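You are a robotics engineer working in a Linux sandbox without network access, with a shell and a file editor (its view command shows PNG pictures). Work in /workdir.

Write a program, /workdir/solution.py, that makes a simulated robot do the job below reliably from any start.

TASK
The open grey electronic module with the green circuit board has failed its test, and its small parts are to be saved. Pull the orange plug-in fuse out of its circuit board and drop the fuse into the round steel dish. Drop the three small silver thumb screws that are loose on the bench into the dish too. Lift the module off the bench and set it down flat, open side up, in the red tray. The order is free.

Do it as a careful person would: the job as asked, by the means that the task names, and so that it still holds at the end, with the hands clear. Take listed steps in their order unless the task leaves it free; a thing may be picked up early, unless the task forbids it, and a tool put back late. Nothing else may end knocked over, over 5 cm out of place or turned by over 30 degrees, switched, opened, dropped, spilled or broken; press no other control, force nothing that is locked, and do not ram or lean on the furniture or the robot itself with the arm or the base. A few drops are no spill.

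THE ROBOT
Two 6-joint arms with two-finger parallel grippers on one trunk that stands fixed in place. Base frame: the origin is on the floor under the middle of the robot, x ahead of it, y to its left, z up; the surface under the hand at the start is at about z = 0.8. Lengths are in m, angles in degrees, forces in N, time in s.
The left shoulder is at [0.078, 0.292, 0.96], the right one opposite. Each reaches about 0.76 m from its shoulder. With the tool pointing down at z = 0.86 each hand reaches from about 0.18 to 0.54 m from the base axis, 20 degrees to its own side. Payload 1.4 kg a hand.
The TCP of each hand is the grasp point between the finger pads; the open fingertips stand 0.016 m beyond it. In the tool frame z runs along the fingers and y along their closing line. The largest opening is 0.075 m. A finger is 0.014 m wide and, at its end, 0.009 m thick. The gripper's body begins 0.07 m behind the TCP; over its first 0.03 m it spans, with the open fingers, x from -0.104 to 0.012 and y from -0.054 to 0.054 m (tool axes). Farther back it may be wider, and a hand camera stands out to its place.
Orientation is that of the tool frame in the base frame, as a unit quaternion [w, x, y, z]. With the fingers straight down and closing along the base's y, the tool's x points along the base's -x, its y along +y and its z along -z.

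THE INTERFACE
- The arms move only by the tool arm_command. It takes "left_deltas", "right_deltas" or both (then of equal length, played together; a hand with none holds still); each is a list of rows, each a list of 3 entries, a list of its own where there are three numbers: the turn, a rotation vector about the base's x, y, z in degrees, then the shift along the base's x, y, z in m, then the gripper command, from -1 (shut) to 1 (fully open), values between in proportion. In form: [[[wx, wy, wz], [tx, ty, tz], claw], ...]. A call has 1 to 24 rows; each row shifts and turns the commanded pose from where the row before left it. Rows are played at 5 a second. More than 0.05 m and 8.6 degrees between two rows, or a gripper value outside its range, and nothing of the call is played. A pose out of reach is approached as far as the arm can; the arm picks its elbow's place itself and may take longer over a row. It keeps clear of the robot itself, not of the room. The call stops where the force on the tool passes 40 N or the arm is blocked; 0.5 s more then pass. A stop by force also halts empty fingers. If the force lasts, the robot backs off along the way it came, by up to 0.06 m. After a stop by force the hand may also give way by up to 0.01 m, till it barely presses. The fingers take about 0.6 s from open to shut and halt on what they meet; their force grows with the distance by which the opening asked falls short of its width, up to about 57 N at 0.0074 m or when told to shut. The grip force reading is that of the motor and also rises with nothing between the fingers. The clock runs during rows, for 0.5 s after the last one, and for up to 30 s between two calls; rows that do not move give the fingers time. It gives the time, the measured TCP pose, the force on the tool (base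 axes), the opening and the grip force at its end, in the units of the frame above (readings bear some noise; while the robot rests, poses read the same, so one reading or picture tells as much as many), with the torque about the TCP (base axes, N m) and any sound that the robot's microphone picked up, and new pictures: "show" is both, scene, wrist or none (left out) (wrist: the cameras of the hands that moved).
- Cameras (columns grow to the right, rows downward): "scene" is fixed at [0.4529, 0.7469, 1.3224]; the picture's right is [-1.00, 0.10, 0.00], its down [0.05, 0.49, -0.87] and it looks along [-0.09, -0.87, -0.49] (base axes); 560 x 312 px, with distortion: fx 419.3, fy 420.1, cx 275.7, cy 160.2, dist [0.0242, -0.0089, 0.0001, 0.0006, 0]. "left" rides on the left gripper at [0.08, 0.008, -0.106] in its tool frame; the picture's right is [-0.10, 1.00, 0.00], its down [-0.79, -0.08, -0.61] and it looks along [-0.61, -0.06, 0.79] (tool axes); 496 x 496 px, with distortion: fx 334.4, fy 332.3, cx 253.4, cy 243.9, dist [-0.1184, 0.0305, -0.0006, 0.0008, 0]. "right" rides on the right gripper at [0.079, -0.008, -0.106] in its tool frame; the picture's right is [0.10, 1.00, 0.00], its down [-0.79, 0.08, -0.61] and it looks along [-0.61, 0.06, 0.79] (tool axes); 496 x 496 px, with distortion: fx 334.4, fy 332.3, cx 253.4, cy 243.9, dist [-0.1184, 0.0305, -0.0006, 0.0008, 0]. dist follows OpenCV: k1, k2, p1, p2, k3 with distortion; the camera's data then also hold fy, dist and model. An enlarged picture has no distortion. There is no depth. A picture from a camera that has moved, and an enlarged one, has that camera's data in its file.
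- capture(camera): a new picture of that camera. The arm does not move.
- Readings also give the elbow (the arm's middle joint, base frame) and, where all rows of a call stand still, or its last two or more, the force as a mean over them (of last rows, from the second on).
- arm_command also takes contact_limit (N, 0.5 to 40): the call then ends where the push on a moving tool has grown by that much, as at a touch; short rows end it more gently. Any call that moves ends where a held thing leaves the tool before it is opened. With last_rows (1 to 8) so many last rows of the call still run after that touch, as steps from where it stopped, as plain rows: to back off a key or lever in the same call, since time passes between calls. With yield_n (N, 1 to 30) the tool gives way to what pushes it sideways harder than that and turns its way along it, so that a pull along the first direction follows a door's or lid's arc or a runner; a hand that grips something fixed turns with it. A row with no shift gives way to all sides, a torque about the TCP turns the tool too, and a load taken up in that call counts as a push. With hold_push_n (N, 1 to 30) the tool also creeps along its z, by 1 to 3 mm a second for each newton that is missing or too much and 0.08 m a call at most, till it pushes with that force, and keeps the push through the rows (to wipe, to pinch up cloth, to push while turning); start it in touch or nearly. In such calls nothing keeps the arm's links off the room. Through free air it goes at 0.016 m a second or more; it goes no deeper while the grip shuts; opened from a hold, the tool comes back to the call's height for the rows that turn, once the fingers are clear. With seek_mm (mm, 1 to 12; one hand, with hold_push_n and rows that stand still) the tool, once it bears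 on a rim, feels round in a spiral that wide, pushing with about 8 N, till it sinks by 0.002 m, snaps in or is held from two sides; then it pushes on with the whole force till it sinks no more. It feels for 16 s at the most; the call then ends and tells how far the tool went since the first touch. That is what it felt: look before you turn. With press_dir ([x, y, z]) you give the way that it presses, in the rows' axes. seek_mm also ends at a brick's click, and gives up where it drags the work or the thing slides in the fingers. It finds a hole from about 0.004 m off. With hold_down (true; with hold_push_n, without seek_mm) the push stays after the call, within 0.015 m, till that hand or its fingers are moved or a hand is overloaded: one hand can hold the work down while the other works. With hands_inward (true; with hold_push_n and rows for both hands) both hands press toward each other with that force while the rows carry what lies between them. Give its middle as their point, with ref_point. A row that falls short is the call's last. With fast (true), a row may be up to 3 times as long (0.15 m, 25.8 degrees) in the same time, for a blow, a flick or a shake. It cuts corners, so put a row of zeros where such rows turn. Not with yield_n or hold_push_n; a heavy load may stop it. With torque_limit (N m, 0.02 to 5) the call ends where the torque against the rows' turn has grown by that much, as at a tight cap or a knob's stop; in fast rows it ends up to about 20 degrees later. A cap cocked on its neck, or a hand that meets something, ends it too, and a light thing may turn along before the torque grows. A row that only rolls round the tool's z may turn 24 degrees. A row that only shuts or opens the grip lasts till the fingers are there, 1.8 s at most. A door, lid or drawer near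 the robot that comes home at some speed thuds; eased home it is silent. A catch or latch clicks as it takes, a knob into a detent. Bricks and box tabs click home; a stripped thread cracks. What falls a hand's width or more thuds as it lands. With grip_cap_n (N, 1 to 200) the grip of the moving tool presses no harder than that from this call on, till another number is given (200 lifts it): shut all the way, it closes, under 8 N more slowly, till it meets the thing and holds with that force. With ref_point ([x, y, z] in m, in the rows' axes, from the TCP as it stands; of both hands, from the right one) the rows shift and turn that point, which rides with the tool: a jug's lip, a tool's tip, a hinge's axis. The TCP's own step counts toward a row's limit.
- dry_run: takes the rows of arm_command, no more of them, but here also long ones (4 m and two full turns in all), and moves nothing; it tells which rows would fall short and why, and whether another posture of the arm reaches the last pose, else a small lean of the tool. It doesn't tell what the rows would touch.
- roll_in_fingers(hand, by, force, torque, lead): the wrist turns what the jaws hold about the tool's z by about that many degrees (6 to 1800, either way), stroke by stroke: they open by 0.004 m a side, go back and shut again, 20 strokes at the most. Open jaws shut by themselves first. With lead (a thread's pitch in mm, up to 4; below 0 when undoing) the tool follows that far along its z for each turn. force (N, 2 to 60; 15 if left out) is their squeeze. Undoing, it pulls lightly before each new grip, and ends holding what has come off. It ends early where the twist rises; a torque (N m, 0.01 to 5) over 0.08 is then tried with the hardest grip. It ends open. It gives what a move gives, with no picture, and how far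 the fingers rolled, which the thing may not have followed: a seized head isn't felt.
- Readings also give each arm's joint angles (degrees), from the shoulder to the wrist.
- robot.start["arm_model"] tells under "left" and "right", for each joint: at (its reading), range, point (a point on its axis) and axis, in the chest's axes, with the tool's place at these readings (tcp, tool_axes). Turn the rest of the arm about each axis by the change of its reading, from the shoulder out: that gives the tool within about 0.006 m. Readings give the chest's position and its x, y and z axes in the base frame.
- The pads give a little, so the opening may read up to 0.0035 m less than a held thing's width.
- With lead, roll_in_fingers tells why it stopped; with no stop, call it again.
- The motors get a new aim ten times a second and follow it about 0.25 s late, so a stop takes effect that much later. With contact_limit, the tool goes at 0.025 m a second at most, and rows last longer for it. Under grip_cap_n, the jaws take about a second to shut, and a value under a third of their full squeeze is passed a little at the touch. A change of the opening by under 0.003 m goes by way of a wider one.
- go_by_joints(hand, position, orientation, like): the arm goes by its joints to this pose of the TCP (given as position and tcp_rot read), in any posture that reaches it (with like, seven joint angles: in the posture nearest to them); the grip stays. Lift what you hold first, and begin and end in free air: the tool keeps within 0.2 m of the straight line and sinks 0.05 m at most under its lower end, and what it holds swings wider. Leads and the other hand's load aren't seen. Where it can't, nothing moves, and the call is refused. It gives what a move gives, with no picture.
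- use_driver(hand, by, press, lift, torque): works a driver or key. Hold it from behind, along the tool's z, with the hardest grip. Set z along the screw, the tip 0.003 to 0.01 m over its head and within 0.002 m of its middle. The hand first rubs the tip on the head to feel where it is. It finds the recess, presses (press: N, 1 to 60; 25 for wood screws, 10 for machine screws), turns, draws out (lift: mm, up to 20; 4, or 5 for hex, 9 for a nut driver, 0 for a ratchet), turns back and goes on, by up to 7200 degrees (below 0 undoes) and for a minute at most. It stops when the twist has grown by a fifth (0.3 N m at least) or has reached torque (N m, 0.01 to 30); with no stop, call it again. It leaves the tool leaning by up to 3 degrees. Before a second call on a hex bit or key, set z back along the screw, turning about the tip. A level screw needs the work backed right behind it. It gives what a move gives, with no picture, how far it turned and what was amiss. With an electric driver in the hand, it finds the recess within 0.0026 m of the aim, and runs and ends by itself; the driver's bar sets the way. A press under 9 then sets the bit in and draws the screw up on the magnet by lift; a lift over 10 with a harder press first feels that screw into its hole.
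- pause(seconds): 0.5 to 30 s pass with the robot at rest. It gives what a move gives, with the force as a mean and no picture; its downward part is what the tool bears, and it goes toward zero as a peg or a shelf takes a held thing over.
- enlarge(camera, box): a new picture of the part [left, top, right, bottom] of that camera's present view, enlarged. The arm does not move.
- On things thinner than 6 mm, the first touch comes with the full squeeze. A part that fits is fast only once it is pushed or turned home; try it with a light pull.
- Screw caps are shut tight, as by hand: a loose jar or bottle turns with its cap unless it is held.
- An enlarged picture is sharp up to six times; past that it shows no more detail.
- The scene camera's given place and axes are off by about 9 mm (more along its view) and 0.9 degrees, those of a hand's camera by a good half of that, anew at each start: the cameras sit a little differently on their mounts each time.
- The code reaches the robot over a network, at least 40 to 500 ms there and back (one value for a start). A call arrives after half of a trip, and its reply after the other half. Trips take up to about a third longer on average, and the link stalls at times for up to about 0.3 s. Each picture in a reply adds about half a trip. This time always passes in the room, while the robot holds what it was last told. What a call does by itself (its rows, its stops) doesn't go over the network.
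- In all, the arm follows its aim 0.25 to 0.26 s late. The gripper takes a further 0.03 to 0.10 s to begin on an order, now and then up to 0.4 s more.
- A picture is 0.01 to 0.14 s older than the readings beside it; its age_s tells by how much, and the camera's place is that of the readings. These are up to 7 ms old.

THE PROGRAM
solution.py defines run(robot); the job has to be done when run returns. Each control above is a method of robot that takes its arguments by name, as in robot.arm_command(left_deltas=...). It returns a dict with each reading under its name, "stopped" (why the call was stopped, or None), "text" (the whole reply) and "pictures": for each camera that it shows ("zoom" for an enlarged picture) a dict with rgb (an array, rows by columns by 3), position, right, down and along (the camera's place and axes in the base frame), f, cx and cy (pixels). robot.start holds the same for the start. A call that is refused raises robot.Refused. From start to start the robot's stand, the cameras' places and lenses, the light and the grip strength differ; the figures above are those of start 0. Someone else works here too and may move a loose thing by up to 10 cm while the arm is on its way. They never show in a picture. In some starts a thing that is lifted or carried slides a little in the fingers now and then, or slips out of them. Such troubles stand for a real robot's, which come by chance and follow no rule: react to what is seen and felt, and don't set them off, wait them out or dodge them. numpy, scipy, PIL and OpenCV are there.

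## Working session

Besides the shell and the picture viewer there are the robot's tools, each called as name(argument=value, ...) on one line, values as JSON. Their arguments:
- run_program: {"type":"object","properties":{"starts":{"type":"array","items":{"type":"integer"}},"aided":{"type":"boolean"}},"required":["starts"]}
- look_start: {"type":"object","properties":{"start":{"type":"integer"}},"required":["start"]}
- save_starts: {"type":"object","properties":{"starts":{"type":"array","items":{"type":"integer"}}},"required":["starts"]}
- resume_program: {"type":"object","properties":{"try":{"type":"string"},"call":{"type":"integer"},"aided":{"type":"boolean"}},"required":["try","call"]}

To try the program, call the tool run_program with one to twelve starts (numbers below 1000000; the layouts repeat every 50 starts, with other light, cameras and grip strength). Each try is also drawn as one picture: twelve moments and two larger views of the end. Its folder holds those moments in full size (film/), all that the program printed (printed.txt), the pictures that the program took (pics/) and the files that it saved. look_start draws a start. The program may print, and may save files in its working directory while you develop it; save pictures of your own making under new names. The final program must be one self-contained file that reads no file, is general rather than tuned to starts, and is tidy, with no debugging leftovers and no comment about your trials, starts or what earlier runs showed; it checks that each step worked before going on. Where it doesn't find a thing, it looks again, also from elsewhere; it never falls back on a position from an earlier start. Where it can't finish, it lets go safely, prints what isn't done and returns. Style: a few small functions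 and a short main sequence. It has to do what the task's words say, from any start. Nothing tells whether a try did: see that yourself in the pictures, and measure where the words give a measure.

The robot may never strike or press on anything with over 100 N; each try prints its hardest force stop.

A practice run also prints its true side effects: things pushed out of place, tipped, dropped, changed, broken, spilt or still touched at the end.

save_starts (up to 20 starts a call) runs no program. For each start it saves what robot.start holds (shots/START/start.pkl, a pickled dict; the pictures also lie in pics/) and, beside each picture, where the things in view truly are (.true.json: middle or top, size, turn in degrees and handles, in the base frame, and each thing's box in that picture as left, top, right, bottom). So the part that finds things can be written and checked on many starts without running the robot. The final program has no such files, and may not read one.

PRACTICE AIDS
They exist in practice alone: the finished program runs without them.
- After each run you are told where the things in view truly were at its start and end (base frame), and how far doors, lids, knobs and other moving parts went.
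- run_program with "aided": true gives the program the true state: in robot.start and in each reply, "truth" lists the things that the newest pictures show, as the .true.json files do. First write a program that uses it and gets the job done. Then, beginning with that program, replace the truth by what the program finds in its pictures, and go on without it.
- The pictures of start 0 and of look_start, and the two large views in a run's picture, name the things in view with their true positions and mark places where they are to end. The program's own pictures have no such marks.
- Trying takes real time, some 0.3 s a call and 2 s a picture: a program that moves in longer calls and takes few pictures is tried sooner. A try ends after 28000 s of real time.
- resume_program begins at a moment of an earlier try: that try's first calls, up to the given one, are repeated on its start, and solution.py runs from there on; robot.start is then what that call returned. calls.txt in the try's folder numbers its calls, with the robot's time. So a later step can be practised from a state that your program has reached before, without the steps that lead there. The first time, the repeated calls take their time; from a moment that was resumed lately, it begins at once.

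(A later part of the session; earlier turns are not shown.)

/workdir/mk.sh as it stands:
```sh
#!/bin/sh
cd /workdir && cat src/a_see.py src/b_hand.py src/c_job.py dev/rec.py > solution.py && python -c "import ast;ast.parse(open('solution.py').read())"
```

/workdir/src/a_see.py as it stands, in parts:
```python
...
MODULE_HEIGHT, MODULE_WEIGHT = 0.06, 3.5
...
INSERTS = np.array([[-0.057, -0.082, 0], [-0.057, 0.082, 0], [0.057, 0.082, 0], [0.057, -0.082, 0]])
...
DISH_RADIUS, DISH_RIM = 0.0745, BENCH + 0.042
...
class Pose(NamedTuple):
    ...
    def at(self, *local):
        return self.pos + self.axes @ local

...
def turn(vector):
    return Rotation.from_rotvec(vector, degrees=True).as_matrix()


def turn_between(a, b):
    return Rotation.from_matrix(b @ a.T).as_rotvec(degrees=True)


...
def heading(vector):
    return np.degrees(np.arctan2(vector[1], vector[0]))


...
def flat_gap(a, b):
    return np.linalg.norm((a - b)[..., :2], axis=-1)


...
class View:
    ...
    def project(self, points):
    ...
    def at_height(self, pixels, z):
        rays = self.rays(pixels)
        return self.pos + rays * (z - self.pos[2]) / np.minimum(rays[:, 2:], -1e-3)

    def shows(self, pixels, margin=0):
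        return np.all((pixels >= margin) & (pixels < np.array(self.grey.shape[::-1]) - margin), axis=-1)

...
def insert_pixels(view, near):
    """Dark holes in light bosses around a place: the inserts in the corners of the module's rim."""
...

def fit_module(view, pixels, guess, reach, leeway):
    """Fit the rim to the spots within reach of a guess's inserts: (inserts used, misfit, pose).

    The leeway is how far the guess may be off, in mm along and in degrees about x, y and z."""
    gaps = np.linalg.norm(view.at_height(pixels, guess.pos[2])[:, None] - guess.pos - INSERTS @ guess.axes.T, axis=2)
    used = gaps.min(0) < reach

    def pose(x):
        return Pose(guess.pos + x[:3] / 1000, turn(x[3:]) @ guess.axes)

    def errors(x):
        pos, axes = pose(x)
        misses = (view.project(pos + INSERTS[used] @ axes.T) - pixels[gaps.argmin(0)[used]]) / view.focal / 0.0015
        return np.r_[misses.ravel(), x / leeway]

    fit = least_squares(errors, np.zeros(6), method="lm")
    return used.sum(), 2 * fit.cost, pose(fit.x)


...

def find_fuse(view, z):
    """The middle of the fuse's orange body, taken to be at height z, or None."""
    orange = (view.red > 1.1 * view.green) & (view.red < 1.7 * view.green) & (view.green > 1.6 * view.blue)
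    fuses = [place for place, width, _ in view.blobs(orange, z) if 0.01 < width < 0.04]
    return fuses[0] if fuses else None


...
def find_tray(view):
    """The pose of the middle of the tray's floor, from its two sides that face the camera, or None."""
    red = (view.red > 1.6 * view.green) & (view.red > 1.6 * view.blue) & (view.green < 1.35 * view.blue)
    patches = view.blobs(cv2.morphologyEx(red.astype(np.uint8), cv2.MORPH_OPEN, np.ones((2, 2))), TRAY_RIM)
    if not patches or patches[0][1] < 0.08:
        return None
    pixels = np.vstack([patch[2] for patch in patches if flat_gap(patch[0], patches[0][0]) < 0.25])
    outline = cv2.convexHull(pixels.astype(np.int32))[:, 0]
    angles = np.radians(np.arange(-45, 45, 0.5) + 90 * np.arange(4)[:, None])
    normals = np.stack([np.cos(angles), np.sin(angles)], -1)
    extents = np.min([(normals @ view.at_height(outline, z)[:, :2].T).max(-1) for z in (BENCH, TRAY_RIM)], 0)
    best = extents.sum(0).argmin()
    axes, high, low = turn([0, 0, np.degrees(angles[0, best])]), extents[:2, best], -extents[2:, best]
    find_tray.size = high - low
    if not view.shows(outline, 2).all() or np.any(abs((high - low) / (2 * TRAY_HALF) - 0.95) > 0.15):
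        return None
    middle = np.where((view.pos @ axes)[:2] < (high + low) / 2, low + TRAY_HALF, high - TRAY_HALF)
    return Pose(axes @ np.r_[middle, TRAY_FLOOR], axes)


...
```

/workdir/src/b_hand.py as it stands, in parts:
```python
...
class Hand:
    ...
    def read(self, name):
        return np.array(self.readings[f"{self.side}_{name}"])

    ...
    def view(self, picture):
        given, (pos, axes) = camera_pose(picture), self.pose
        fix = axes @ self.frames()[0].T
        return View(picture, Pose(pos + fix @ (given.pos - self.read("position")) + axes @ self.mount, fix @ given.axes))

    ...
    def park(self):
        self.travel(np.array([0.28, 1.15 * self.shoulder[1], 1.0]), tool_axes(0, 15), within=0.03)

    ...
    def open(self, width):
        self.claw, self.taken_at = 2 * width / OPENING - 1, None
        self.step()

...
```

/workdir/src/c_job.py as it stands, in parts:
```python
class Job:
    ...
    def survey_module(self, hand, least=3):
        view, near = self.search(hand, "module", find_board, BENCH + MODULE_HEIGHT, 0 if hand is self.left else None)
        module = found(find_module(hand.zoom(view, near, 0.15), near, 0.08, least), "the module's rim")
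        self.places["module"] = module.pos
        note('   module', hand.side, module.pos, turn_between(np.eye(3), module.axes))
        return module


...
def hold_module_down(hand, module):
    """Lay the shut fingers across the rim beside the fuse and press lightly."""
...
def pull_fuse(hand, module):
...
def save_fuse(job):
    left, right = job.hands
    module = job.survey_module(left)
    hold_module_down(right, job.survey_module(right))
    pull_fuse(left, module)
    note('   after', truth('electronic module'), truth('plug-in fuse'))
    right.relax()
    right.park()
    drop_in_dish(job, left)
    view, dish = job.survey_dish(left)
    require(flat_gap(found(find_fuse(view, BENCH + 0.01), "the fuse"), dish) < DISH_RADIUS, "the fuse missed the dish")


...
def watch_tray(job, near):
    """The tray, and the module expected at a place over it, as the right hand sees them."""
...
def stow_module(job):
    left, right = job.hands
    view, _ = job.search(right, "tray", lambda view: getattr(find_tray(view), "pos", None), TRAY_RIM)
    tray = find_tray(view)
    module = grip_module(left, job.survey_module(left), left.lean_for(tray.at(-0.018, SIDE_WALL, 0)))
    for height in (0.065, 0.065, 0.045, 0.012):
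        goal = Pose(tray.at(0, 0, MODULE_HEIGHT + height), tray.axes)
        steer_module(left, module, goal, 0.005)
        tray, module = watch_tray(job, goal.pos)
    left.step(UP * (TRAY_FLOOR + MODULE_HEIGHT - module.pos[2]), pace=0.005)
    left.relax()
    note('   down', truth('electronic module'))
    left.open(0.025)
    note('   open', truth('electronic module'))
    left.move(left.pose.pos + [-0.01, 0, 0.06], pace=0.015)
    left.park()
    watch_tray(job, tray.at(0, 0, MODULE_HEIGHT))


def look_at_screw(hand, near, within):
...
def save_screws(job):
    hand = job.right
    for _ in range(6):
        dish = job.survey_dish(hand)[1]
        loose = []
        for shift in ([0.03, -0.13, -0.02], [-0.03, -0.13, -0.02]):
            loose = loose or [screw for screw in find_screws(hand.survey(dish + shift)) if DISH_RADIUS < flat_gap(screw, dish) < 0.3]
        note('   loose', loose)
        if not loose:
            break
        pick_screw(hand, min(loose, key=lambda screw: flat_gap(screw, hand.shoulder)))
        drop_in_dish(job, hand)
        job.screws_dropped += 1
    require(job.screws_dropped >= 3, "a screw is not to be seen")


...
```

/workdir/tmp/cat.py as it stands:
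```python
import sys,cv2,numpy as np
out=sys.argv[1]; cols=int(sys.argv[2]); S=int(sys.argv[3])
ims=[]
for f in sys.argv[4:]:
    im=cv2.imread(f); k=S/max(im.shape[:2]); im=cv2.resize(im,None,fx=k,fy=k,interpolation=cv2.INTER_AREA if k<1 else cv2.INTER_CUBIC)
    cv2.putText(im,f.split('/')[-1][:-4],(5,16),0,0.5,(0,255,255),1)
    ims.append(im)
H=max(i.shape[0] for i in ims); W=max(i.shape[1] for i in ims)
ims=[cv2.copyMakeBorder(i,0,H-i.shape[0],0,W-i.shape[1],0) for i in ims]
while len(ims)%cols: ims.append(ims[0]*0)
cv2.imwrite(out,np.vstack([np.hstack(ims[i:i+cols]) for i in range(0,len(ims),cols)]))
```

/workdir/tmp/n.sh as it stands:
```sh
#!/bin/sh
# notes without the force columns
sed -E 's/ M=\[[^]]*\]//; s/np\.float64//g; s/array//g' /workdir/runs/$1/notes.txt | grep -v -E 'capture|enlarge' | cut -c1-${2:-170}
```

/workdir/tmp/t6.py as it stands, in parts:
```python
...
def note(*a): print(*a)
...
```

View /workdir/tmp/a.png

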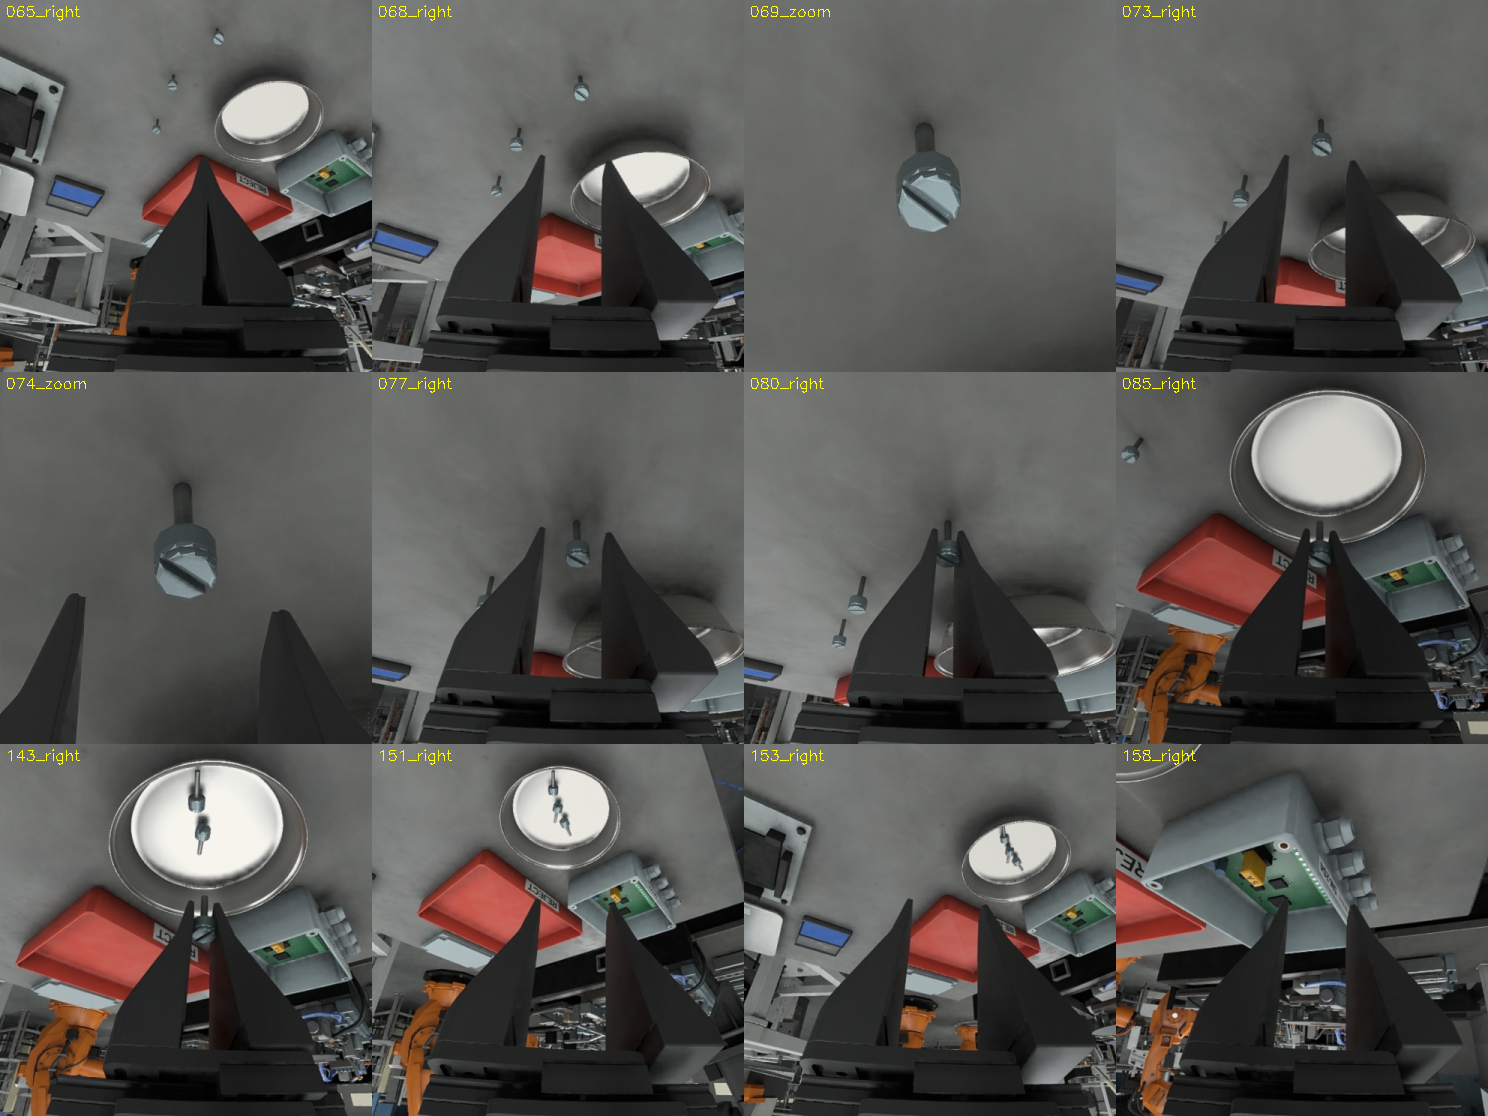

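```bash
cd /workdir && python - <<'EOF'
a=open('src/a_see.py').read()
old=a[a.index('def fit_module'):a.index('def find_fuse')]
new='''def fit_module(view, pixels, guess, leeway):
    """Fit the rim to the best spot near each insert of a guess: (inserts used, misfit, pose).

    The leeway is how far the guess may be off, in mm along and in degrees about x, y and z."""
    near = np.linalg.norm((view.project(guess.pos + INSERTS @ guess.axes.T)[:, None] - pixels) / view.focal, axis=2) < 0.1
    used = near.any(1)

    def pose(x):
        return Pose(guess.pos + x[:3] / 1000, turn(x[3:]) @ guess.axes)

    def errors(x):
        pos, axes = pose(x)
        misses = (view.project(pos + INSERTS[used] @ axes.T) - pixels[near.argmax(1)[used]]) / view.focal / 0.0015
        return np.r_[misses.ravel(), x / (leeway if used.sum() > 2 else [10, 10, 3, 1, 1, 1])]

    fit = least_squares(errors, np.zeros(6), method="lm")
    return used.sum(), 2 * fit.cost, pose(fit.x)


def find_module(view, near, within, least=3, tilt=5.0):
    """The pose of the middle of the module's rim, from at least so many inserts, or None."""
    pixels = insert_pixels(view, near)
    points = view.at_height(pixels, near[2]) if len(pixels) else []
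    fits = []
    for (a, b), (i, j) in itertools.product(itertools.permutations(points, 2), ((0, 1), (1, 2), (0, 2), (1, 3))):
        seen, model = b - a, INSERTS[j] - INSERTS[i]
        axes = turn([0, 0, heading(seen) - heading(model)])
        guess = Pose((a + b) / 2 - axes @ (INSERTS[i] + INSERTS[j]) / 2, axes @ turn([0, 0, 180 * (axes[0, 0] < 0)]))
        if abs(np.linalg.norm(seen) / np.linalg.norm(model) - 1) < 0.2 and flat_gap(guess.pos, near) < within:
            count, misfit, pose = fit_module(view, pixels, guess, [50, 50, 15, tilt, tilt, 15])
            if count >= least and misfit < 20:
                fits.append((-count, misfit, pose))
    return min(fits, key=lambda fit: fit[:2])[2] if fits else None


def track_module(view, module):
    """The module's pose in a new picture if it is about where it was, else None."""
    pixels = insert_pixels(view, module.pos)
    if len(pixels) < 2:
        return None
    count, misfit, pose = fit_module(view, pixels, module, [12, 12, 8, 2.5, 2.5, 2.5])
    note('   track', count, round(misfit, 1), pose.pos, turn_between(np.eye(3), pose.axes).round(1))
    return pose if count >= 2 and misfit < 30 else None


'''
a=a.replace(old,new)
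a=a.replace("    if not view.shows(outline, 2).all() or np.any(","    if np.any(")
open('src/a_see.py','w').write(a)

c=open('src/c_job.py').read()
c=c.replace('''    module = job.survey_module(left)
    hold_module_down(right, job.survey_module(right))
    pull_fuse(left, module)
''','''    left.park()
    hold_module_down(right, job.survey_module(right))
    pull_fuse(left, job.survey_module(left))
''')
c=c.replace('''if DISH_RADIUS < flat_gap(screw, dish) < 0.3]''','''if DISH_RADIUS < flat_gap(screw, dish) < 0.3 and flat_gap(screw, job.places["module"]) > 0.13]''')
c=c.replace('''    left.park()
    watch_tray(job, tray.at(0, 0, MODULE_HEIGHT))''','''    left.park()
    job.places["module"] = watch_tray(job, tray.at(0, 0, MODULE_HEIGHT))[1].pos''')
open('src/c_job.py','w').write(c)
EOF
./mk.sh
```

```text
(no output)
```

run_program(starts=[3,0], aided=true)

```text
start 3: the program ran to its end; ended at 201 s after 152 calls; force stops 1, the hardest at 40 N; side effects: none; picture: runs/012_start3/film.png
truly, at the start (base frame, m): electronic module middle [0.488, 0.17, 0.83], turned -90.0 degrees; plug-in fuse middle [0.496, 0.13, 0.828], turned -90.0 degrees; steel parts dish middle [0.48, -0.04, 0.821], turned -90.0 degrees; lid thumb screw middle [0.43, -0.17, 0.813], turned -90.0 degrees; lid thumb screw middle [0.51, -0.18, 0.813], turned -90.0 degrees; lid thumb screw middle [0.59, -0.16, 0.813], turned -90.0 degrees; reject tray middle [0.73, 0.07, 0.82], turned -90.0 degrees; left bench drawer middle [0.47, -0.15, 0.675], slid to 0.0 (shut 0.0, open 0.36)
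truly, at the end (base frame, m): electronic module middle [0.483, 0.163, 0.83], turned -92.0 degrees; plug-in fuse middle [0.486, -0.039, 0.819], turned -132.0 degrees; steel parts dish middle [0.48, -0.04, 0.821], turned -90.0 degrees; lid thumb screw middle [0.45, -0.078, 0.82], turned -42.0 degrees; lid thumb screw middle [0.461, -0.063, 0.825], turned -34.0 degrees; lid thumb screw middle [0.59, -0.16, 0.813], turned -90.0 degrees; reject tray middle [0.73, 0.07, 0.82], turned -90.0 degrees; left bench drawer middle [0.47, -0.15, 0.675], slid to 0.0 (shut 0.0, open 0.36)
truly, parts that move: left bench drawer slides from 0 (shut) to 360 (open) mm: 0 at the start, 0 to 0 on the way, 0 at the end; contact pins slides from 0 (shut) to 2 (open) mm: -0 at the start, -0 to -0 on the way, -0 at the end
stow_module: the module is not to be seen
not done: stow_module
save_screws: the right arm was stopped: stopped in row 2 (right hand): the force on the tool passed its limit at 40 N (the readings are from after the stop); th
not done: save_screws

start 0: the program ran to its end; ended at 252 s after 196 calls; force stops 0; side effects: none; picture: runs/012_start0/film.png
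truly, at the start (base frame, m): electronic module middle [0.388, 0.22, 0.83], turned -90.0 degrees; plug-in fuse middle [0.396, 0.18, 0.828], turned -90.0 degrees; steel parts dish middle [0.38, 0.01, 0.821], turned -90.0 degrees; lid thumb screw middle [0.33, -0.12, 0.813], turned -90.0 degrees; lid thumb screw middle [0.41, -0.13, 0.813], turned -90.0 degrees; lid thumb screw middle [0.49, -0.11, 0.813], turned -90.0 degrees; reject tray middle [0.63, 0.12, 0.82], turned -90.0 degrees; left bench drawer middle [0.37, -0.1, 0.675], slid to 0.0 (shut 0.0, open 0.36); red nest clamp middle [0.61, -0.529, 1.022], turned to 95.0 degrees (shut -2.0, open 95.0); record card middle [0.53, -0.66, 0.8], turned -87.0 degrees; bench scale tare button middle [0.772, -0.411, 0.819], slid to -0.0 (shut 0.0, open 0.002); ink pad middle [0.81, -0.165, 0.808], turned -90.0 degrees; rubber stamp middle [0.68, -0.63, 0.839], turned -90.0 degrees
truly, at the end (base frame, m): electronic module middle [0.613, 0.122, 0.834], turned -90.0 degrees; plug-in fuse middle [0.639, 0.089, 0.822], turned -100.0 degrees; steel parts dish middle [0.38, 0.01, 0.821], turned -90.0 degrees; lid thumb screw middle [0.359, -0.001, 0.827], turned -49.0 degrees; lid thumb screw middle [0.389, -0.002, 0.82], turned 154.0 degrees; lid thumb screw middle [0.377, 0.003, 0.82], turned -30.0 degrees; reject tray middle [0.63, 0.12, 0.82], turned -90.0 degrees; red nest clamp middle [0.61, -0.529, 1.022], turned to 95.0 degrees (shut -2.0, open 95.0)
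truly, parts that move: left bench drawer slides from 0 (shut) to 360 (open) mm: 0 at the start, 0 to 0 on the way, 0 at the end; red nest clamp turns from -2 (shut) to 95 (open) degrees: 95 at the start, 95 to 95 on the way, 95 at the end; bench scale tare button slides from 0 (shut) to 2 (open) mm: -0 at the start, -0 to -0 on the way, -0 at the end
save_fuse: the module is not to be seen
not done: save_fuse
```

```bash
cd /workdir && sh tmp/n.sh 012_start3 170 | sed -n '/== save_fuse/,/== save_screws/p'; sh tmp/n.sh 012_start3 170 | tail -16
```

```text
== save_fuse
  #24 t=32 L d=[-129.0, 189.0, -45.0] p=[283.1, 344.7, 1000.6] rv=[-1.1, -15.3, 1.1] F=[2.0, 0.4, 0.9] op=75.2 gf=0 
  #25 t=36 R d=[94.0, 387.0, 60.0] p=[373.3, 36.7, 1062.7] rv=[11.7, -28.3, 45.0] F=[-4.3, -4.5, -4.2] op=74.9 gf=0 
   search right module [0.5074 0.1656 0.856 ] [0.5039 0.1665 0.825 ]
   module right [0.5107 0.1698 0.8594] [-0.0578  0.1434 -0.3964]
  #28 t=40 R d=[103.0, 48.0, -127.0] p=[475.7, 86.8, 943.0] rv=[41.3, -11.0, -27.5] F=[0.4, 0.2, 1.7] op=74.9 gf=0 
   track 3 0.8 [0.5101 0.169  0.8556] [-1.5  0.8 -1.4]
  #30 t=43 R d=[0.0, 0.0, 0.0] p=[475.9, 87.0, 941.3] rv=[41.5, -10.8, -27.5] F=[0.0, 0.0, 2.0] op=0.3 gf=43 
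  #31 t=44 R d=[-1.0, -3.0, -52.0] p=[473.1, 82.5, 891.4] rv=[40.4, -10.3, -29.4] F=[-1.7, -0.5, 2.1] op=0.3 gf=44 
   track 2 0.0 [0.5103 0.1708 0.8558] [-1.4  0.8 -1.4]
  #33 t=46 R d=[2.0, 4.0, -24.0] p=[478.3, 88.0, 870.1] rv=[40.9, -10.7, -29.5] F=[-1.0, -1.4, 2.8] op=0.3 gf=43 
  #34 t=47 R d=[-3.0, -2.0, -2.0] p=[478.6, 88.1, 869.6] rv=[41.3, -10.8, -29.4] F=[-0.5, 0.3, 2.4] op=0.3 gf=44 
  #35 t=48 R d=[-4.0, -2.0, -2.0] p=[477.8, 88.7, 869.5] rv=[41.2, -10.7, -29.3] F=[-1.8, -1.3, 1.3] op=0.3 gf=43 
  #36 t=50 R d=[-3.0, -2.0, -2.0] p=[477.8, 88.5, 869.5] rv=[41.1, -10.8, -29.3] F=[0.6, 0.2, 1.4] op=0.3 gf=43 
  #37 t=52 R d=[-18.0, -20.0, -43.0] p=[477.7, 88.1, 866.4] rv=[40.3, -10.4, -29.6] F=[-1.0, -1.0, 8.0] op=0.3 gf=43 
   hold [2.5426 1.8996 1.636 ] [([0.488, 0.17, 0.83], -90.0, 0)]
  #38 t=54 L d=[135.0, -182.0, 42.0] p=[416.1, 165.1, 1041.8] rv=[-2.3, -21.7, -0.3] F=[-3.5, 1.9, -2.7] op=75.2 gf=0 
   search left module [0.5107 0.1698 0.8594] [0.498  0.1854 0.825 ]
   module left [0.5072 0.1689 0.8594] [ 0.4332 -0.1513  0.4904]
  #41 t=57 L d=[0.0, 0.0, 0.0] p=[416.1, 164.6, 1041.9] rv=[-2.2, -21.8, -0.1] F=[-0.8, 1.1, -0.5] op=36.0 gf=0 
  #42 t=59 L d=[83.0, -36.0, -130.0] p=[495.5, 129.4, 914.0] rv=[-0.9, -12.6, 0.7] F=[-4.7, 1.5, -1.8] op=36.0 gf=0 
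  #43 t=60 L d=[3.0, -0.0, -13.0] p=[498.8, 128.2, 902.1] rv=[-1.1, -12.1, 0.9] F=[-3.1, 0.4, 0.9] op=36.0 gf=0 
   track 2 0.2 [0.5042 0.1696 0.8599] [ 0.4 -0.1  0.7]
  #45 t=62 L d=[-3.0, 1.0, -33.0] p=[499.7, 128.6, 870.1] rv=[-1.4, -12.4, 1.0] F=[0.7, -0.7, 1.2] op=36.0 gf=0 
   track 2 0.0 [0.5039 0.1691 0.8603] [ 0.5 -0.2  0.7]
   fuse [-1.7418 -0.4838  0.0095]
  #48 t=64 L d=[-4.0, 0.0, -28.0] p=[501.8, 127.7, 845.5] rv=[-2.2, -13.8, 1.3] F=[1.5, -0.2, 3.0] op=36.0 gf=0 
  #49 t=65 L d=[-6.0, 1.0, -4.0] p=[501.4, 127.2, 844.2] rv=[-2.1, -13.8, 1.3] F=[2.5, 0.0, 3.4] op=36.0 gf=0 
  #50 t=66 L d=[-6.0, 2.0, -3.0] p=[500.9, 127.5, 844.2] rv=[-2.0, -13.7, 1.3] F=[0.3, 0.9, 3.2] op=36.0 gf=0 
  #51 t=68 L d=[-5.0, 2.0, -3.0] p=[500.0, 128.1, 843.6] rv=[-2.0, -13.3, 1.5] F=[0.4, 1.3, 2.8] op=36.0 gf=0 
  #52 t=69 L d=[-4.0, 1.0, -2.0] p=[499.5, 128.1, 843.0] rv=[-2.0, -13.3, 1.5] F=[5.7, -2.3, 6.0] op=36.0 gf=0 
  #53 t=70 L d=[-4.0, 1.0, -1.0] p=[498.5, 128.4, 842.8] rv=[-1.7, -13.1, 1.4] F=[2.1, 1.5, 4.4] op=36.0 gf=0 
  #54 t=72 L d=[0.0, 0.0, 0.0] p=[495.5, 128.0, 840.8] rv=[-1.1, -12.4, 0.9] F=[-1.1, 1.9, 3.4] op=20.6 gf=58 
  #55 t=73 L d=[3.0, -2.0, 7.0] p=[495.6, 128.1, 841.2] rv=[-1.1, -12.5, 0.9] F=[-4.1, 2.5, -0.3] op=20.6 gf=58 
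  #56 t=74 L d=[3.0, -2.0, 7.0] p=[495.7, 127.9, 841.7] rv=[-1.1, -12.4, 0.9] F=[-3.2, 2.4, -1.9] op=20.6 gf=58 
  #57 t=75 L d=[3.0, -1.0, 7.0] p=[495.9, 128.0, 842.0] rv=[-1.1, -12.4, 0.9] F=[-3.1, 2.8, -4.0] op=20.6 gf=58 
  #58 t=76 L d=[3.0, -1.0, 7.0] p=[496.1, 127.8, 842.6] rv=[-1.1, -12.5, 0.9] F=[4.1, -0.5, -3.5] op=20.6 gf=58 
  #59 t=77 L d=[3.0, -1.0, 7.0] p=[487.8, 130.9, 850.5] rv=[-0.5, -11.0, 0.6] F=[7.3, -2.1, -1.5] op=20.6 gf=58 {'heard': 'pop'}
  #60 t=79 L d=[3.0, -1.0, 6.0] p=[488.9, 130.3, 856.3] rv=[-0.6, -11.2, 0.6] F=[0.5, 0.6, -2.3] op=20.6 gf=58 
   track 2 0.2 [0.5027 0.167  0.8611] [ 0.6 -0.3  0.7]
  #62 t=81 L d=[7.0, -2.0, 35.0] p=[495.9, 127.3, 891.1] rv=[-1.1, -12.7, 0.6] F=[0.1, 1.3, -2.2] op=20.6 gf=58 
   after [([0.487, 0.17, 0.83], -90.0, 0)] [([0.493, 0.13, 0.873], -90.0, 0)]
  #63 t=83 R d=[18.0, 20.0, 43.0] p=[476.6, 90.4, 866.1] rv=[40.9, -10.3, -29.3] F=[1.6, 0.8, 0.4] op=0.3 gf=43 
  #64 t=84 R d=[0.0, 0.0, 43.0] p=[465.0, 81.8, 884.5] rv=[37.0, -7.8, -30.2] F=[-0.5, 0.2, -2.7] op=0.3 gf=43 
  #65 t=86 R d=[12.0, 9.0, 25.0] p=[477.2, 89.5, 907.4] rv=[40.4, -10.5, -29.4] F=[-2.8, -1.3, -2.3] op=0.3 gf=44 
  #66 t=90 R d=[-197.0, -434.0, 87.0] p=[281.2, -342.9, 1007.3] rv=[2.2, -14.4, 0.8] F=[0.8, 0.5, -1.3] op=0.3 gf=43 
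  #67 t=91 L d=[0.0, 0.0, 20.0] p=[496.5, 127.3, 911.3] rv=[-1.3, -12.7, 0.6] F=[-0.7, 0.5, -2.5] op=20.6 gf=58 
  #68 t=94 L d=[-41.0, -160.0, 7.0] p=[455.9, -34.6, 920.5] rv=[-12.1, -28.1, -39.0] F=[3.2, -2.2, 0.5] op=20.6 gf=58 
   dish [ 0.4789 -0.0524  0.842 ] [ 0.4852 -0.0475  0.842 ] ((0.5560032979787681), (0.07152))
  #70 t=96 L d=[29.0, -13.0, -9.0] p=[482.6, -49.8, 920.0] rv=[-12.9, -30.0, -39.0] F=[-6.2, 3.4, -1.9] op=20.6 gf=58 
  #71 t=98 L d=[3.0, 2.0, -76.0] p=[487.7, -46.7, 848.1] rv=[-12.5, -28.9, -39.0] F=[2.1, -1.5, 2.0] op=20.6 gf=58 
  #72 t=99 L d=[0.0, 0.0, 0.0] p=[487.5, -46.8, 848.0] rv=[-12.5, -28.9, -39.0] F=[-0.3, -0.1, 1.9] op=35.6 gf=0 
  #73 t=101 L d=[0.0, 0.0, 64.0] p=[486.0, -44.4, 891.9] rv=[-11.8, -27.2, -39.1] F=[0.0, -0.1, -1.7] op=35.6 gf=0 
  #74 t=102 L d=[2.0, -2.0, 20.0] p=[489.1, -47.5, 913.3] rv=[-12.5, -29.1, -39.2] F=[2.1, -2.1, -0.4] op=35.6 gf=0 
  #75 t=104 L d=[-120.0, 86.0, 139.0] p=[371.1, 36.0, 1057.2] rv=[-11.2, -24.7, -38.2] F=[3.5, -0.8, 1.3] op=35.6 gf=0 
   search left dish [ 0.4852 -0.0475  0.842 ] [ 0.486  -0.0464  0.842 ]
== stow_module
  #77 t=108 R d=[171.0, 286.0, 63.0] p=[451.0, -60.9, 1074.6] rv=[8.8, -34.0, 29.5] F=[-5.3, -2.7, -4.3] op=0.3 gf=43 
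   search right tray [0.68 0.07 0.84] [0.7434 0.0678 0.803 ]
  #79 t=110 R d=[13.0, -12.0, 3.0] p=[466.3, -69.9, 1072.0] rv=[8.5, -35.7, 27.8] F=[2.1, 2.5, 1.5] op=0.3 gf=44 
   search right tray [0.7434 0.0678 0.84  ] [0.7452 0.0645 0.803 ]
  #81 t=112 L d=[44.0, 126.0, -16.0] p=[415.1, 161.8, 1046.5] rv=[-2.0, -21.7, 0.2] F=[1.0, -0.7, 1.1] op=35.6 gf=0 
   search left module [0.5072 0.1689 0.8594] [0.4958 0.1751 0.825 ]
   module left [0.5029 0.1642 0.8595] [ 0.1308 -0.1681 -1.1318]
  #84 t=114 L d=[0.0, 0.0, 0.0] p=[414.2, 162.1, 1046.4] rv=[-1.8, -21.4, 0.2] F=[0.3, 0.8, 1.0] op=31.6 gf=0 
  #85 t=117 L d=[72.0, 91.0, -133.0] p=[485.5, 255.7, 918.4] rv=[-1.7, -53.9, -0.6] F=[0.1, -0.7, 2.3] op=31.6 gf=0 
   track 3 0.2 [0.5014 0.162  0.863 ] [ 0.2 -0.1 -0.9]
  #87 t=118 L d=[-1.0, -5.0, -31.0] p=[485.5, 251.4, 885.7] rv=[-2.0, -54.7, -1.2] F=[-0.1, -0.4, 1.0] op=31.6 gf=0 
SETBACK the module is not to be seen
  #89 t=120 L d=[0.0, 0.0, 26.0] p=[482.3, 252.9, 900.9] rv=[-1.8, -53.4, -1.1] F=[0.1, -0.2, -2.2] op=31.6 gf=0 
  #90 t=123 L d=[-202.0, 92.0, 96.0] p=[282.4, 343.4, 996.6] rv=[-2.0, -15.6, 0.3] F=[0.2, -0.6, -2.0] op=31.6 gf=0 
  #91 t=126 R d=[-186.0, -275.0, -77.0] p=[279.6, -344.1, 998.1] rv=[-0.8, -14.7, 0.0] F=[2.8, 0.2, 1.5] op=0.3 gf=44 
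== save_screws
  #138 t=182 R d=[-47.0, 120.0, 6.0] p=[463.3, -60.4, 917.6] rv=[4.8, -18.3, 30.5] F=[1.6, -1.0, 0.1] op=10.5 gf=58 
   dish [ 0.4873 -0.0454  0.842 ] [ 0.4855 -0.0416  0.842 ] ((0.5125685742061369), (0.069285))
  #140 t=184 R d=[22.0, 19.0, -8.0] p=[484.6, -42.5, 917.4] rv=[5.0, -19.2, 30.9] F=[-4.6, -2.9, -2.2] op=10.5 gf=58 
  #141 t=186 R d=[1.0, 1.0, -76.0] p=[489.0, -37.0, 847.1] rv=[4.8, -18.5, 30.5] F=[-0.4, -0.3, 2.7] op=10.5 gf=58 
  #142 t=187 R d=[-4.0, -5.0, -6.0] p=[489.3, -37.5, 846.6] rv=[4.9, -19.1, 30.5] F=[2.9, 0.8, 4.0] op=10.5 gf=58 
  #143 t=188 R d=[-4.0, -4.0, -5.0] p=[489.3, -38.3, 846.5] rv=[4.9, -19.5, 30.4] F=[0.5, -0.5, 4.0] op=10.5 gf=58 
  #144 t=189 R d=[-4.0, -3.0, -5.0] p=[489.4, -38.9, 846.3] rv=[5.0, -19.4, 30.8] F=[0.0, -0.6, 5.9] op=10.5 gf=59 
  #145 t=190 R d=[-4.0, -3.0, -5.0] p=[489.3, -39.3, 846.1] rv=[4.9, -19.2, 30.8] F=[-2.8, -2.4, 4.9] op=10.5 gf=58 
  #146 t=192 R d=[-4.0, -2.0, -5.0] p=[489.1, -39.3, 845.9] rv=[4.8, -19.0, 30.8] F=[3.8, 1.2, 7.8] op=10.5 gf=58 
  #147 t=193 R d=[0.0, 0.0, 0.0] p=[481.1, -44.5, 831.9] rv=[4.0, -16.2, 30.6] F=[-0.3, -0.4, -0.3] op=35.3 gf=0 {'stopped in row 2 (right hand)': 'the force on the tool 
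SETBACK the right arm was stopped: stopped in row 2 (right hand): the force on the tool passed its limit at 40 N (the readings are from after the stop); the commanded pos
  #148 t=194 L d=[-3.0, 1.0, -2.0] p=[280.3, 344.2, 996.0] rv=[-1.7, -15.6, 0.5] F=[1.3, 1.1, 1.2] op=31.6 gf=0 
  #149 t=195 R d=[0.0, 0.0, 78.0] p=[477.3, -46.8, 900.0] rv=[3.6, -15.0, 30.7] F=[3.3, 2.3, -1.2] op=35.3 gf=0 
  #150 t=199 R d=[-197.0, -298.0, 95.0] p=[284.0, -344.7, 1003.5] rv=[-0.6, -15.1, -0.1] F=[2.5, 0.0, 0.7] op=35.3 gf=0 
  #151 t=200 L d=[-0.0, 1.0, 1.0] p=[280.2, 345.1, 996.0] rv=[-1.7, -15.6, 0.5] F=[0.5, -1.1, 0.4] op=31.6 gf=0 
  #152 t=201 R d=[-4.0, -0.0, -9.0] p=[278.0, -343.7, 995.9] rv=[-0.3, -14.1, 0.2] F=[1.2, 0.4, 1.6] op=35.3 gf=0 
```

```bash
cd /workdir && sh tmp/n.sh 012_start0 230 | sed -n '/== save_fuse/,/== save_screws/p'
```

```text
== save_fuse
  #24 t=32 L d=[-62.0, 127.0, -37.0] p=[277.0, 347.3, 991.8] rv=[0.9, -11.1, 0.2] F=[2.2, 0.1, 1.6] op=74.9 gf=0 
  #25 t=36 R d=[17.0, 424.0, 65.0] p=[296.1, 74.4, 1069.6] rv=[15.7, -29.5, 55.9] F=[-2.9, -5.0, -3.9] op=75.2 gf=0 
   search right module [0.3958 0.2229 0.8497] [0.3984 0.2465 0.825 ]
   module right [0.4056 0.2316 0.8588] [ 0.0348 -0.0367 -0.8597]
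  #28 t=41 R d=[75.0, 72.0, -125.0] p=[369.6, 150.8, 948.1] rv=[40.3, -13.8, -29.1] F=[-0.7, 0.6, 0.8] op=75.2 gf=0 
   track 3 7.0 [0.4119 0.2337 0.8706] [ 3.8 -3.3 -2.5]
  #30 t=43 R d=[0.0, 0.0, 0.0] p=[370.1, 150.9, 947.9] rv=[40.5, -14.0, -29.0] F=[0.5, 0.8, 1.5] op=0.0 gf=38 
  #31 t=44 R d=[4.0, -2.0, -44.0] p=[375.5, 148.7, 904.4] rv=[42.3, -13.6, -30.2] F=[-0.8, -0.4, 1.8] op=0.0 gf=38 
   track 2 0.2 [0.4085 0.2317 0.8706] [ 3.9 -3.4 -2.5]
  #33 t=46 R d=[-5.0, -2.0, -22.0] p=[372.6, 147.2, 882.2] rv=[42.3, -13.6, -30.2] F=[-0.3, 0.2, 2.1] op=0.0 gf=38 
  #34 t=48 R d=[-17.0, -26.0, -45.0] p=[372.0, 146.9, 878.6] rv=[42.4, -13.0, -30.0] F=[-0.7, 0.4, 7.7] op=0.0 gf=38 
   hold [ 1.0201 -0.0245 -0.4444] [([0.388, 0.22, 0.83], -90.0, 0)]
  #35 t=50 L d=[76.0, -124.0, 33.0] p=[350.6, 224.8, 1025.5] rv=[-1.5, -11.2, -0.6] F=[-3.7, 2.4, -2.5] op=74.9 gf=0 
   search left module [0.4056 0.2316 0.8588] [0.3941 0.236  0.825 ]
   module left [0.4058 0.221  0.8601] [-0.1485 -0.0263 -0.6061]
  #38 t=53 L d=[0.0, 0.0, 0.0] p=[350.6, 224.6, 1025.6] rv=[-1.5, -11.2, -0.6] F=[-2.2, 1.6, -2.1] op=36.0 gf=0 
  #39 t=55 L d=[46.0, -44.0, -117.0] p=[397.2, 179.2, 911.6] rv=[-0.2, -9.1, -0.6] F=[-0.3, 1.3, 2.0] op=36.0 gf=0 
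  #40 t=56 L d=[-1.0, 2.0, -13.0] p=[397.6, 179.4, 898.4] rv=[0.2, -8.6, -0.3] F=[-1.1, 0.7, 1.1] op=36.0 gf=0 
   track 2 0.2 [0.4048 0.2218 0.8614] [ 0.  -0.1 -0.6]
  #42 t=58 L d=[-2.0, 2.0, -31.0] p=[395.5, 181.1, 866.3] rv=[0.3, -9.1, -0.5] F=[1.3, 0.1, 1.4] op=36.0 gf=0 
   track 2 0.0 [0.4049 0.2219 0.8616] [ 0.  -0.1 -0.5]
   fuse [-2.0644 -0.4526  0.0049]
  #45 t=60 L d=[0.0, 1.0, -27.0] p=[399.8, 182.0, 846.2] rv=[0.1, -10.1, -0.5] F=[1.0, -0.7, 4.0] op=36.0 gf=0 
  #46 t=62 L d=[-4.0, -0.0, -6.0] p=[399.5, 183.4, 841.6] rv=[0.5, -9.6, -0.3] F=[-2.5, 0.8, 4.1] op=36.0 gf=0 
  #47 t=63 L d=[-4.0, -1.0, -2.0] p=[399.6, 182.5, 840.8] rv=[0.5, -9.8, -0.5] F=[2.9, 1.4, 5.2] op=36.0 gf=0 
  #48 t=64 L d=[-4.0, -1.0, -1.0] p=[399.4, 182.3, 840.6] rv=[0.3, -9.8, -0.5] F=[1.5, 1.5, 4.3] op=35.7 gf=0 
  #49 t=65 L d=[-4.0, -0.0, -1.0] p=[399.3, 182.1, 840.3] rv=[0.2, -9.8, -0.5] F=[2.8, 0.6, 6.2] op=35.7 gf=0 
  #50 t=66 L d=[-3.0, -0.0, -1.0] p=[398.6, 182.2, 840.3] rv=[0.3, -9.6, -0.2] F=[1.3, 3.0, 6.4] op=35.7 gf=0 
  #51 t=68 L d=[0.0, 0.0, 0.0] p=[397.0, 180.9, 839.3] rv=[0.0, -9.2, -0.2] F=[0.5, 2.0, 6.1] op=20.8 gf=57 
  #52 t=69 L d=[3.0, -1.0, 4.0] p=[397.0, 180.8, 839.4] rv=[0.1, -9.4, -0.2] F=[1.6, 1.6, 3.6] op=20.8 gf=57 
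  #53 t=70 L d=[3.0, -1.0, 4.0] p=[396.9, 180.8, 839.6] rv=[0.1, -9.3, -0.2] F=[1.6, 2.3, 1.7] op=20.8 gf=57 
  #54 t=71 L d=[3.0, -1.0, 4.0] p=[397.0, 180.7, 839.7] rv=[0.2, -9.4, -0.2] F=[2.7, 1.8, -0.6] op=20.8 gf=57 
  #55 t=72 L d=[3.0, -1.0, 4.0] p=[396.6, 180.8, 839.8] rv=[0.2, -9.4, -0.2] F=[2.2, 1.2, -3.0] op=20.8 gf=58 
  #56 t=74 L d=[3.0, -1.0, 4.0] p=[396.5, 179.6, 845.0] rv=[-0.2, -9.5, -0.3] F=[2.7, -1.1, -1.8] op=20.8 gf=57 {'heard': 'pop'}
  #57 t=75 L d=[3.0, -1.0, 4.0] p=[394.8, 179.7, 847.4] rv=[-0.1, -9.4, -0.5] F=[1.9, 0.3, -2.0] op=20.8 gf=57 
  #58 t=76 L d=[3.0, -1.0, 4.0] p=[394.3, 179.6, 849.8] rv=[-0.1, -9.1, -0.5] F=[-0.1, -0.2, -3.7] op=20.8 gf=57 
  #59 t=77 L d=[2.0, -1.0, 4.0] p=[395.5, 175.8, 855.2] rv=[-0.6, -9.6, -0.7] F=[5.6, -1.6, -1.2] op=20.8 gf=57 
SETBACK the module is not to be seen
  #61 t=79 L d=[3.0, 6.0, -15.0] p=[400.6, 178.0, 849.2] rv=[-0.6, -10.9, -0.3] F=[-0.8, -0.1, 1.8] op=20.8 gf=57 
  #62 t=81 L d=[-20.0, 8.0, -33.0] p=[399.2, 178.8, 844.5] rv=[-0.3, -10.2, -0.5] F=[-1.5, 0.0, 15.9] op=20.8 gf=57 
  #63 t=83 L d=[0.0, 0.0, 0.0] p=[399.3, 184.4, 834.8] rv=[0.8, -9.4, -0.2] F=[2.5, 1.7, 11.3] op=31.3 gf=0 
  #64 t=84 L d=[0.0, 0.0, 73.0] p=[376.7, 188.7, 877.8] rv=[2.5, -4.4, -0.5] F=[0.4, -0.2, -1.0] op=31.7 gf=0 
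  #65 t=86 L d=[23.0, -4.0, 30.0] p=[398.2, 182.7, 910.1] rv=[0.7, -8.7, 0.0] F=[-0.5, -0.8, -1.4] op=31.7 gf=0 
  #66 t=88 L d=[-118.0, 162.0, 83.0] p=[283.8, 344.6, 996.5] rv=[0.1, -12.5, -0.2] F=[1.1, -1.0, -0.3] op=31.7 gf=0 
  #67 t=91 R d=[17.0, 26.0, 45.0] p=[370.6, 148.6, 879.6] rv=[42.7, -12.7, -29.8] F=[-1.6, -1.6, -0.7] op=0.0 gf=38 
  #68 t=92 R d=[0.0, 0.0, 40.0] p=[367.0, 144.7, 903.6] rv=[41.2, -12.1, -30.0] F=[-0.2, -0.2, -1.8] op=0.0 gf=39 
  #69 t=93 R d=[4.0, 4.0, 16.0] p=[371.3, 148.0, 919.7] rv=[42.4, -13.0, -30.0] F=[0.2, -0.9, -2.6] op=0.0 gf=38 
  #70 t=98 R d=[-91.0, -493.0, 85.0] p=[284.0, -342.5, 1012.0] rv=[-1.4, -14.2, -0.1] F=[0.0, -0.1, -1.8] op=0.0 gf=38 
== stow_module
  #71 t=101 R d=[168.0, 285.0, 69.0] p=[451.0, -58.6, 1086.6] rv=[9.2, -37.9, 29.4] F=[-4.9, -2.9, -4.4] op=0.0 gf=38 
   search right tray [0.68 0.07 0.84] [0.6374 0.1253 0.803 ]
  #73 t=103 R d=[-25.0, 37.0, -6.0] p=[425.9, -20.5, 1081.0] rv=[10.9, -36.3, 35.5] F=[-3.2, -3.1, -2.7] op=0.0 gf=38 
   search right tray [0.6374 0.1253 0.84  ] [0.6388 0.1243 0.803 ]
  #75 t=105 L d=[69.0, -132.0, 28.0] p=[350.3, 215.0, 1027.1] rv=[-1.5, -11.5, -0.6] F=[-3.5, 1.8, -2.8] op=31.7 gf=0 
   search left module [0.4058 0.221  0.8601] [0.392  0.2355 0.825 ]
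   module left [0.4051 0.2209 0.8603] [-0.3172 -0.0345 -0.6999]
  #78 t=107 L d=[0.0, 0.0, 0.0] p=[350.4, 214.9, 1027.2] rv=[-1.5, -11.5, -0.6] F=[-3.5, 2.1, -2.1] op=31.7 gf=0 
  #79 t=110 L d=[38.0, 95.0, -117.0] p=[391.4, 307.2, 908.3] rv=[0.1, -31.3, -0.3] F=[3.1, -0.3, 1.2] op=31.7 gf=0 
   track 3 0.3 [0.4059 0.219  0.8582] [ 0.4 -0.5 -0.2]
  #81 t=111 L d=[-3.0, 0.0, -29.0] p=[388.6, 308.2, 885.2] rv=[0.1, -32.9, -0.6] F=[0.8, -0.6, 2.6] op=31.7 gf=0 
   track 3 0.0 [0.406  0.2189 0.8581] [ 0.5 -0.5 -0.2]
  #83 t=114 L d=[-0.0, -1.0, -46.0] p=[387.6, 309.1, 836.4] rv=[0.1, -32.6, -0.5] F=[-0.5, -1.7, 1.0] op=31.7 gf=0 
  #84 t=115 L d=[0.0, 0.0, 0.0] p=[387.0, 308.7, 835.3] rv=[-0.1, -32.6, -0.5] F=[0.4, 0.6, 1.3] op=3.8 gf=57 
  #85 t=116 L d=[15.0, -5.0, 12.0] p=[387.5, 307.6, 835.8] rv=[-0.6, -32.9, -0.5] F=[-0.1, -1.7, -2.2] op=3.8 gf=57 
   borne [([0.387, 0.22, 0.83], -90.0, 0)]
  #86 t=119 L d=[-1.0, 1.0, 70.0] p=[380.3, 310.3, 892.1] rv=[0.7, -30.4, -0.7] F=[0.3, 0.8, -7.2] op=3.8 gf=57 
  #87 t=120 L d=[7.0, -2.0, 13.0] p=[386.8, 309.8, 904.7] rv=[0.5, -32.5, -0.6] F=[-1.6, 0.4, -6.7] op=3.8 gf=57 
   lifted [([0.387, 0.224, 0.896], -90.0, 1)]
  #88 t=126 L d=[235.0, -95.0, -0.0] p=[626.2, 220.0, 900.6] rv=[-0.2, -32.5, -2.1] F=[-8.4, 1.6, -6.0] op=3.8 gf=57 
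  #89 t=127 L d=[-4.0, -6.0, 4.0] p=[622.8, 214.3, 903.8] rv=[0.0, -31.7, -2.2] F=[-4.9, 1.5, -5.0] op=3.8 gf=57 
   steered [([0.621, 0.127, 0.894], -91.0, 2)]
   watch tray [0.6388 0.1244 0.803 ] -1.5 [0.2326 0.268 ] module [0.0036 0.0064 0.119 ] [ 1.0966  1.679  -1.0314] [([0.621, 0.127, 0.894], -91.0, 2)] [([0.63, 0.12, 0.82], -90.0, 0)]
  #92 t=129 L d=[-5.0, -7.0, 4.0] p=[617.8, 206.5, 894.0] rv=[-0.2, -31.9, -0.8] F=[4.4, -1.2, -5.6] op=3.8 gf=57 
  #93 t=130 L d=[0.0, 1.0, 14.0] p=[615.9, 207.5, 903.2] rv=[-0.3, -33.1, -0.7] F=[0.2, 0.2, -6.2] op=3.8 gf=57 
   steered [([0.616, 0.119, 0.895], -90.0, 0)]
   watch tray [0.6388 0.1245 0.803 ] -1.5 [0.2326 0.2681] module [-0.0022 -0.0009  0.1198] [0.2343 0.4687 0.0991] [([0.616, 0.119, 0.895], -90.0, 0)] [([0.63, 0.12, 0.82], -90.0, 0)]
  #96 t=133 L d=[2.0, 1.0, -15.0] p=[616.8, 208.0, 895.4] rv=[-0.5, -33.6, -0.6] F=[6.9, -1.1, -4.2] op=3.8 gf=57 
  #97 t=134 L d=[2.0, 0.0, -7.0] p=[617.8, 208.0, 890.8] rv=[-0.6, -34.0, -0.6] F=[5.1, -0.9, -4.1] op=3.8 gf=57 
   steered [([0.617, 0.119, 0.883], -90.0, 1)]
   watch tray [0.6389 0.1238 0.803 ] -1.5 [0.2324 0.2684] module [-0.0007 -0.0004  0.1081] [ 0.0345 -0.4511  0.2021] [([0.617, 0.119, 0.883], -90.0, 1)] [([0.63, 0.12, 0.82], -90.0, 0)]
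  #100 t=136 L d=[1.0, 0.0, -36.0] p=[617.9, 208.8, 864.9] rv=[-1.4, -34.8, -0.6] F=[-0.2, -0.1, -3.4] op=3.8 gf=57 
  #101 t=138 L d=[1.0, -0.0, -10.0] p=[617.1, 208.4, 851.2] rv=[-0.7, -33.4, -0.9] F=[-2.5, -0.1, -4.9] op=3.8 gf=57 
   steered [([0.616, 0.12, 0.844], -91.0, 0)]
   watch tray [0.6388 0.1238 0.803 ] -1.5 [0.2324 0.2683] module [-0.0016  0.0004  0.0674] [ 0.0639  0.1104 -0.2076] [([0.616, 0.12, 0.844], -91.0, 0)] [([0.63, 0.12, 0.82], -90.0, 0)]
  #104 t=140 L d=[0.0, 0.0, -7.0] p=[617.7, 209.0, 846.0] rv=[-0.7, -33.1, -0.8] F=[-5.4, 0.2, -4.1] op=3.8 gf=57 
  #105 t=142 L d=[-15.0, 5.0, -12.0] p=[613.3, 209.8, 844.1] rv=[-0.2, -32.2, -0.9] F=[1.7, 0.0, -2.7] op=3.8 gf=57 
   down [([0.613, 0.121, 0.836], -90.0, 1)]
  #106 t=143 L d=[0.0, 0.0, 0.0] p=[617.4, 207.4, 847.3] rv=[-0.9, -33.2, -1.0] F=[2.5, 0.5, -1.9] op=24.8 gf=0 
   open [([0.613, 0.122, 0.834], -90.0, 0)]
  #107 t=145 L d=[-10.0, 0.0, 60.0] p=[613.8, 206.9, 911.9] rv=[-1.3, -34.4, -0.6] F=[-0.5, 0.8, -1.7] op=24.8 gf=0 
  #108 t=149 L d=[-334.0, 138.0, 81.0] p=[280.9, 341.2, 1002.4] rv=[-0.7, -12.9, 0.5] F=[1.5, -1.0, 0.5] op=24.8 gf=0 
   watch tray [0.6389 0.124  0.803 ] -1.5 [0.2324 0.2681] module [-0.0054  0.0019  0.0582] [-0.1275  0.3619  0.0108] [([0.613, 0.122, 0.834], -90.0, 0)] [([0.63, 0.12, 0.82], -90.0, 0)]
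== save_screws
```

```bash
cd /workdir && grep -n -E 'capture|enlarge' runs/012_start3/calls.txt | sed -n '18,32p' | cut -c1-80; ls runs/012_start3/pics | grep png | sed -n '20,36p' | tr '\n' ' '; P=runs/012_start3/pics; python tmp/cat.py tmp/a.png 3 496 $(ls $P/*.png | sed -n '25,27p') $(ls $P/*.png | sed -n '34,35p') $(ls runs/012_start0/pics/*.png | sed -n '27p')
```

```text
40:40 54.8 s enlarge
44:44 60.3 s capture
46:46 62.0 s capture
47:47 62.4 s capture
61:61 78.7 s capture
69:69 94.0 s capture
76:76 104.3 s capture
78:78 108.4 s capture
80:80 109.8 s capture
82:82 112.3 s capture
83:83 112.5 s enlarge
86:86 116.7 s capture
88:88 118.5 s capture
93:93 129.0 s capture
95:95 131.4 s capture
047_left.png 048_zoom.png 053_left.png 055_left.png 056_left.png 073_left.png 083_left.png 092_left.png 095_right.png 097_right.png 099_left.png 100_zoom.png 104_left.png 106_left.png 112_right.png 115_right.png 118_right.png 
```

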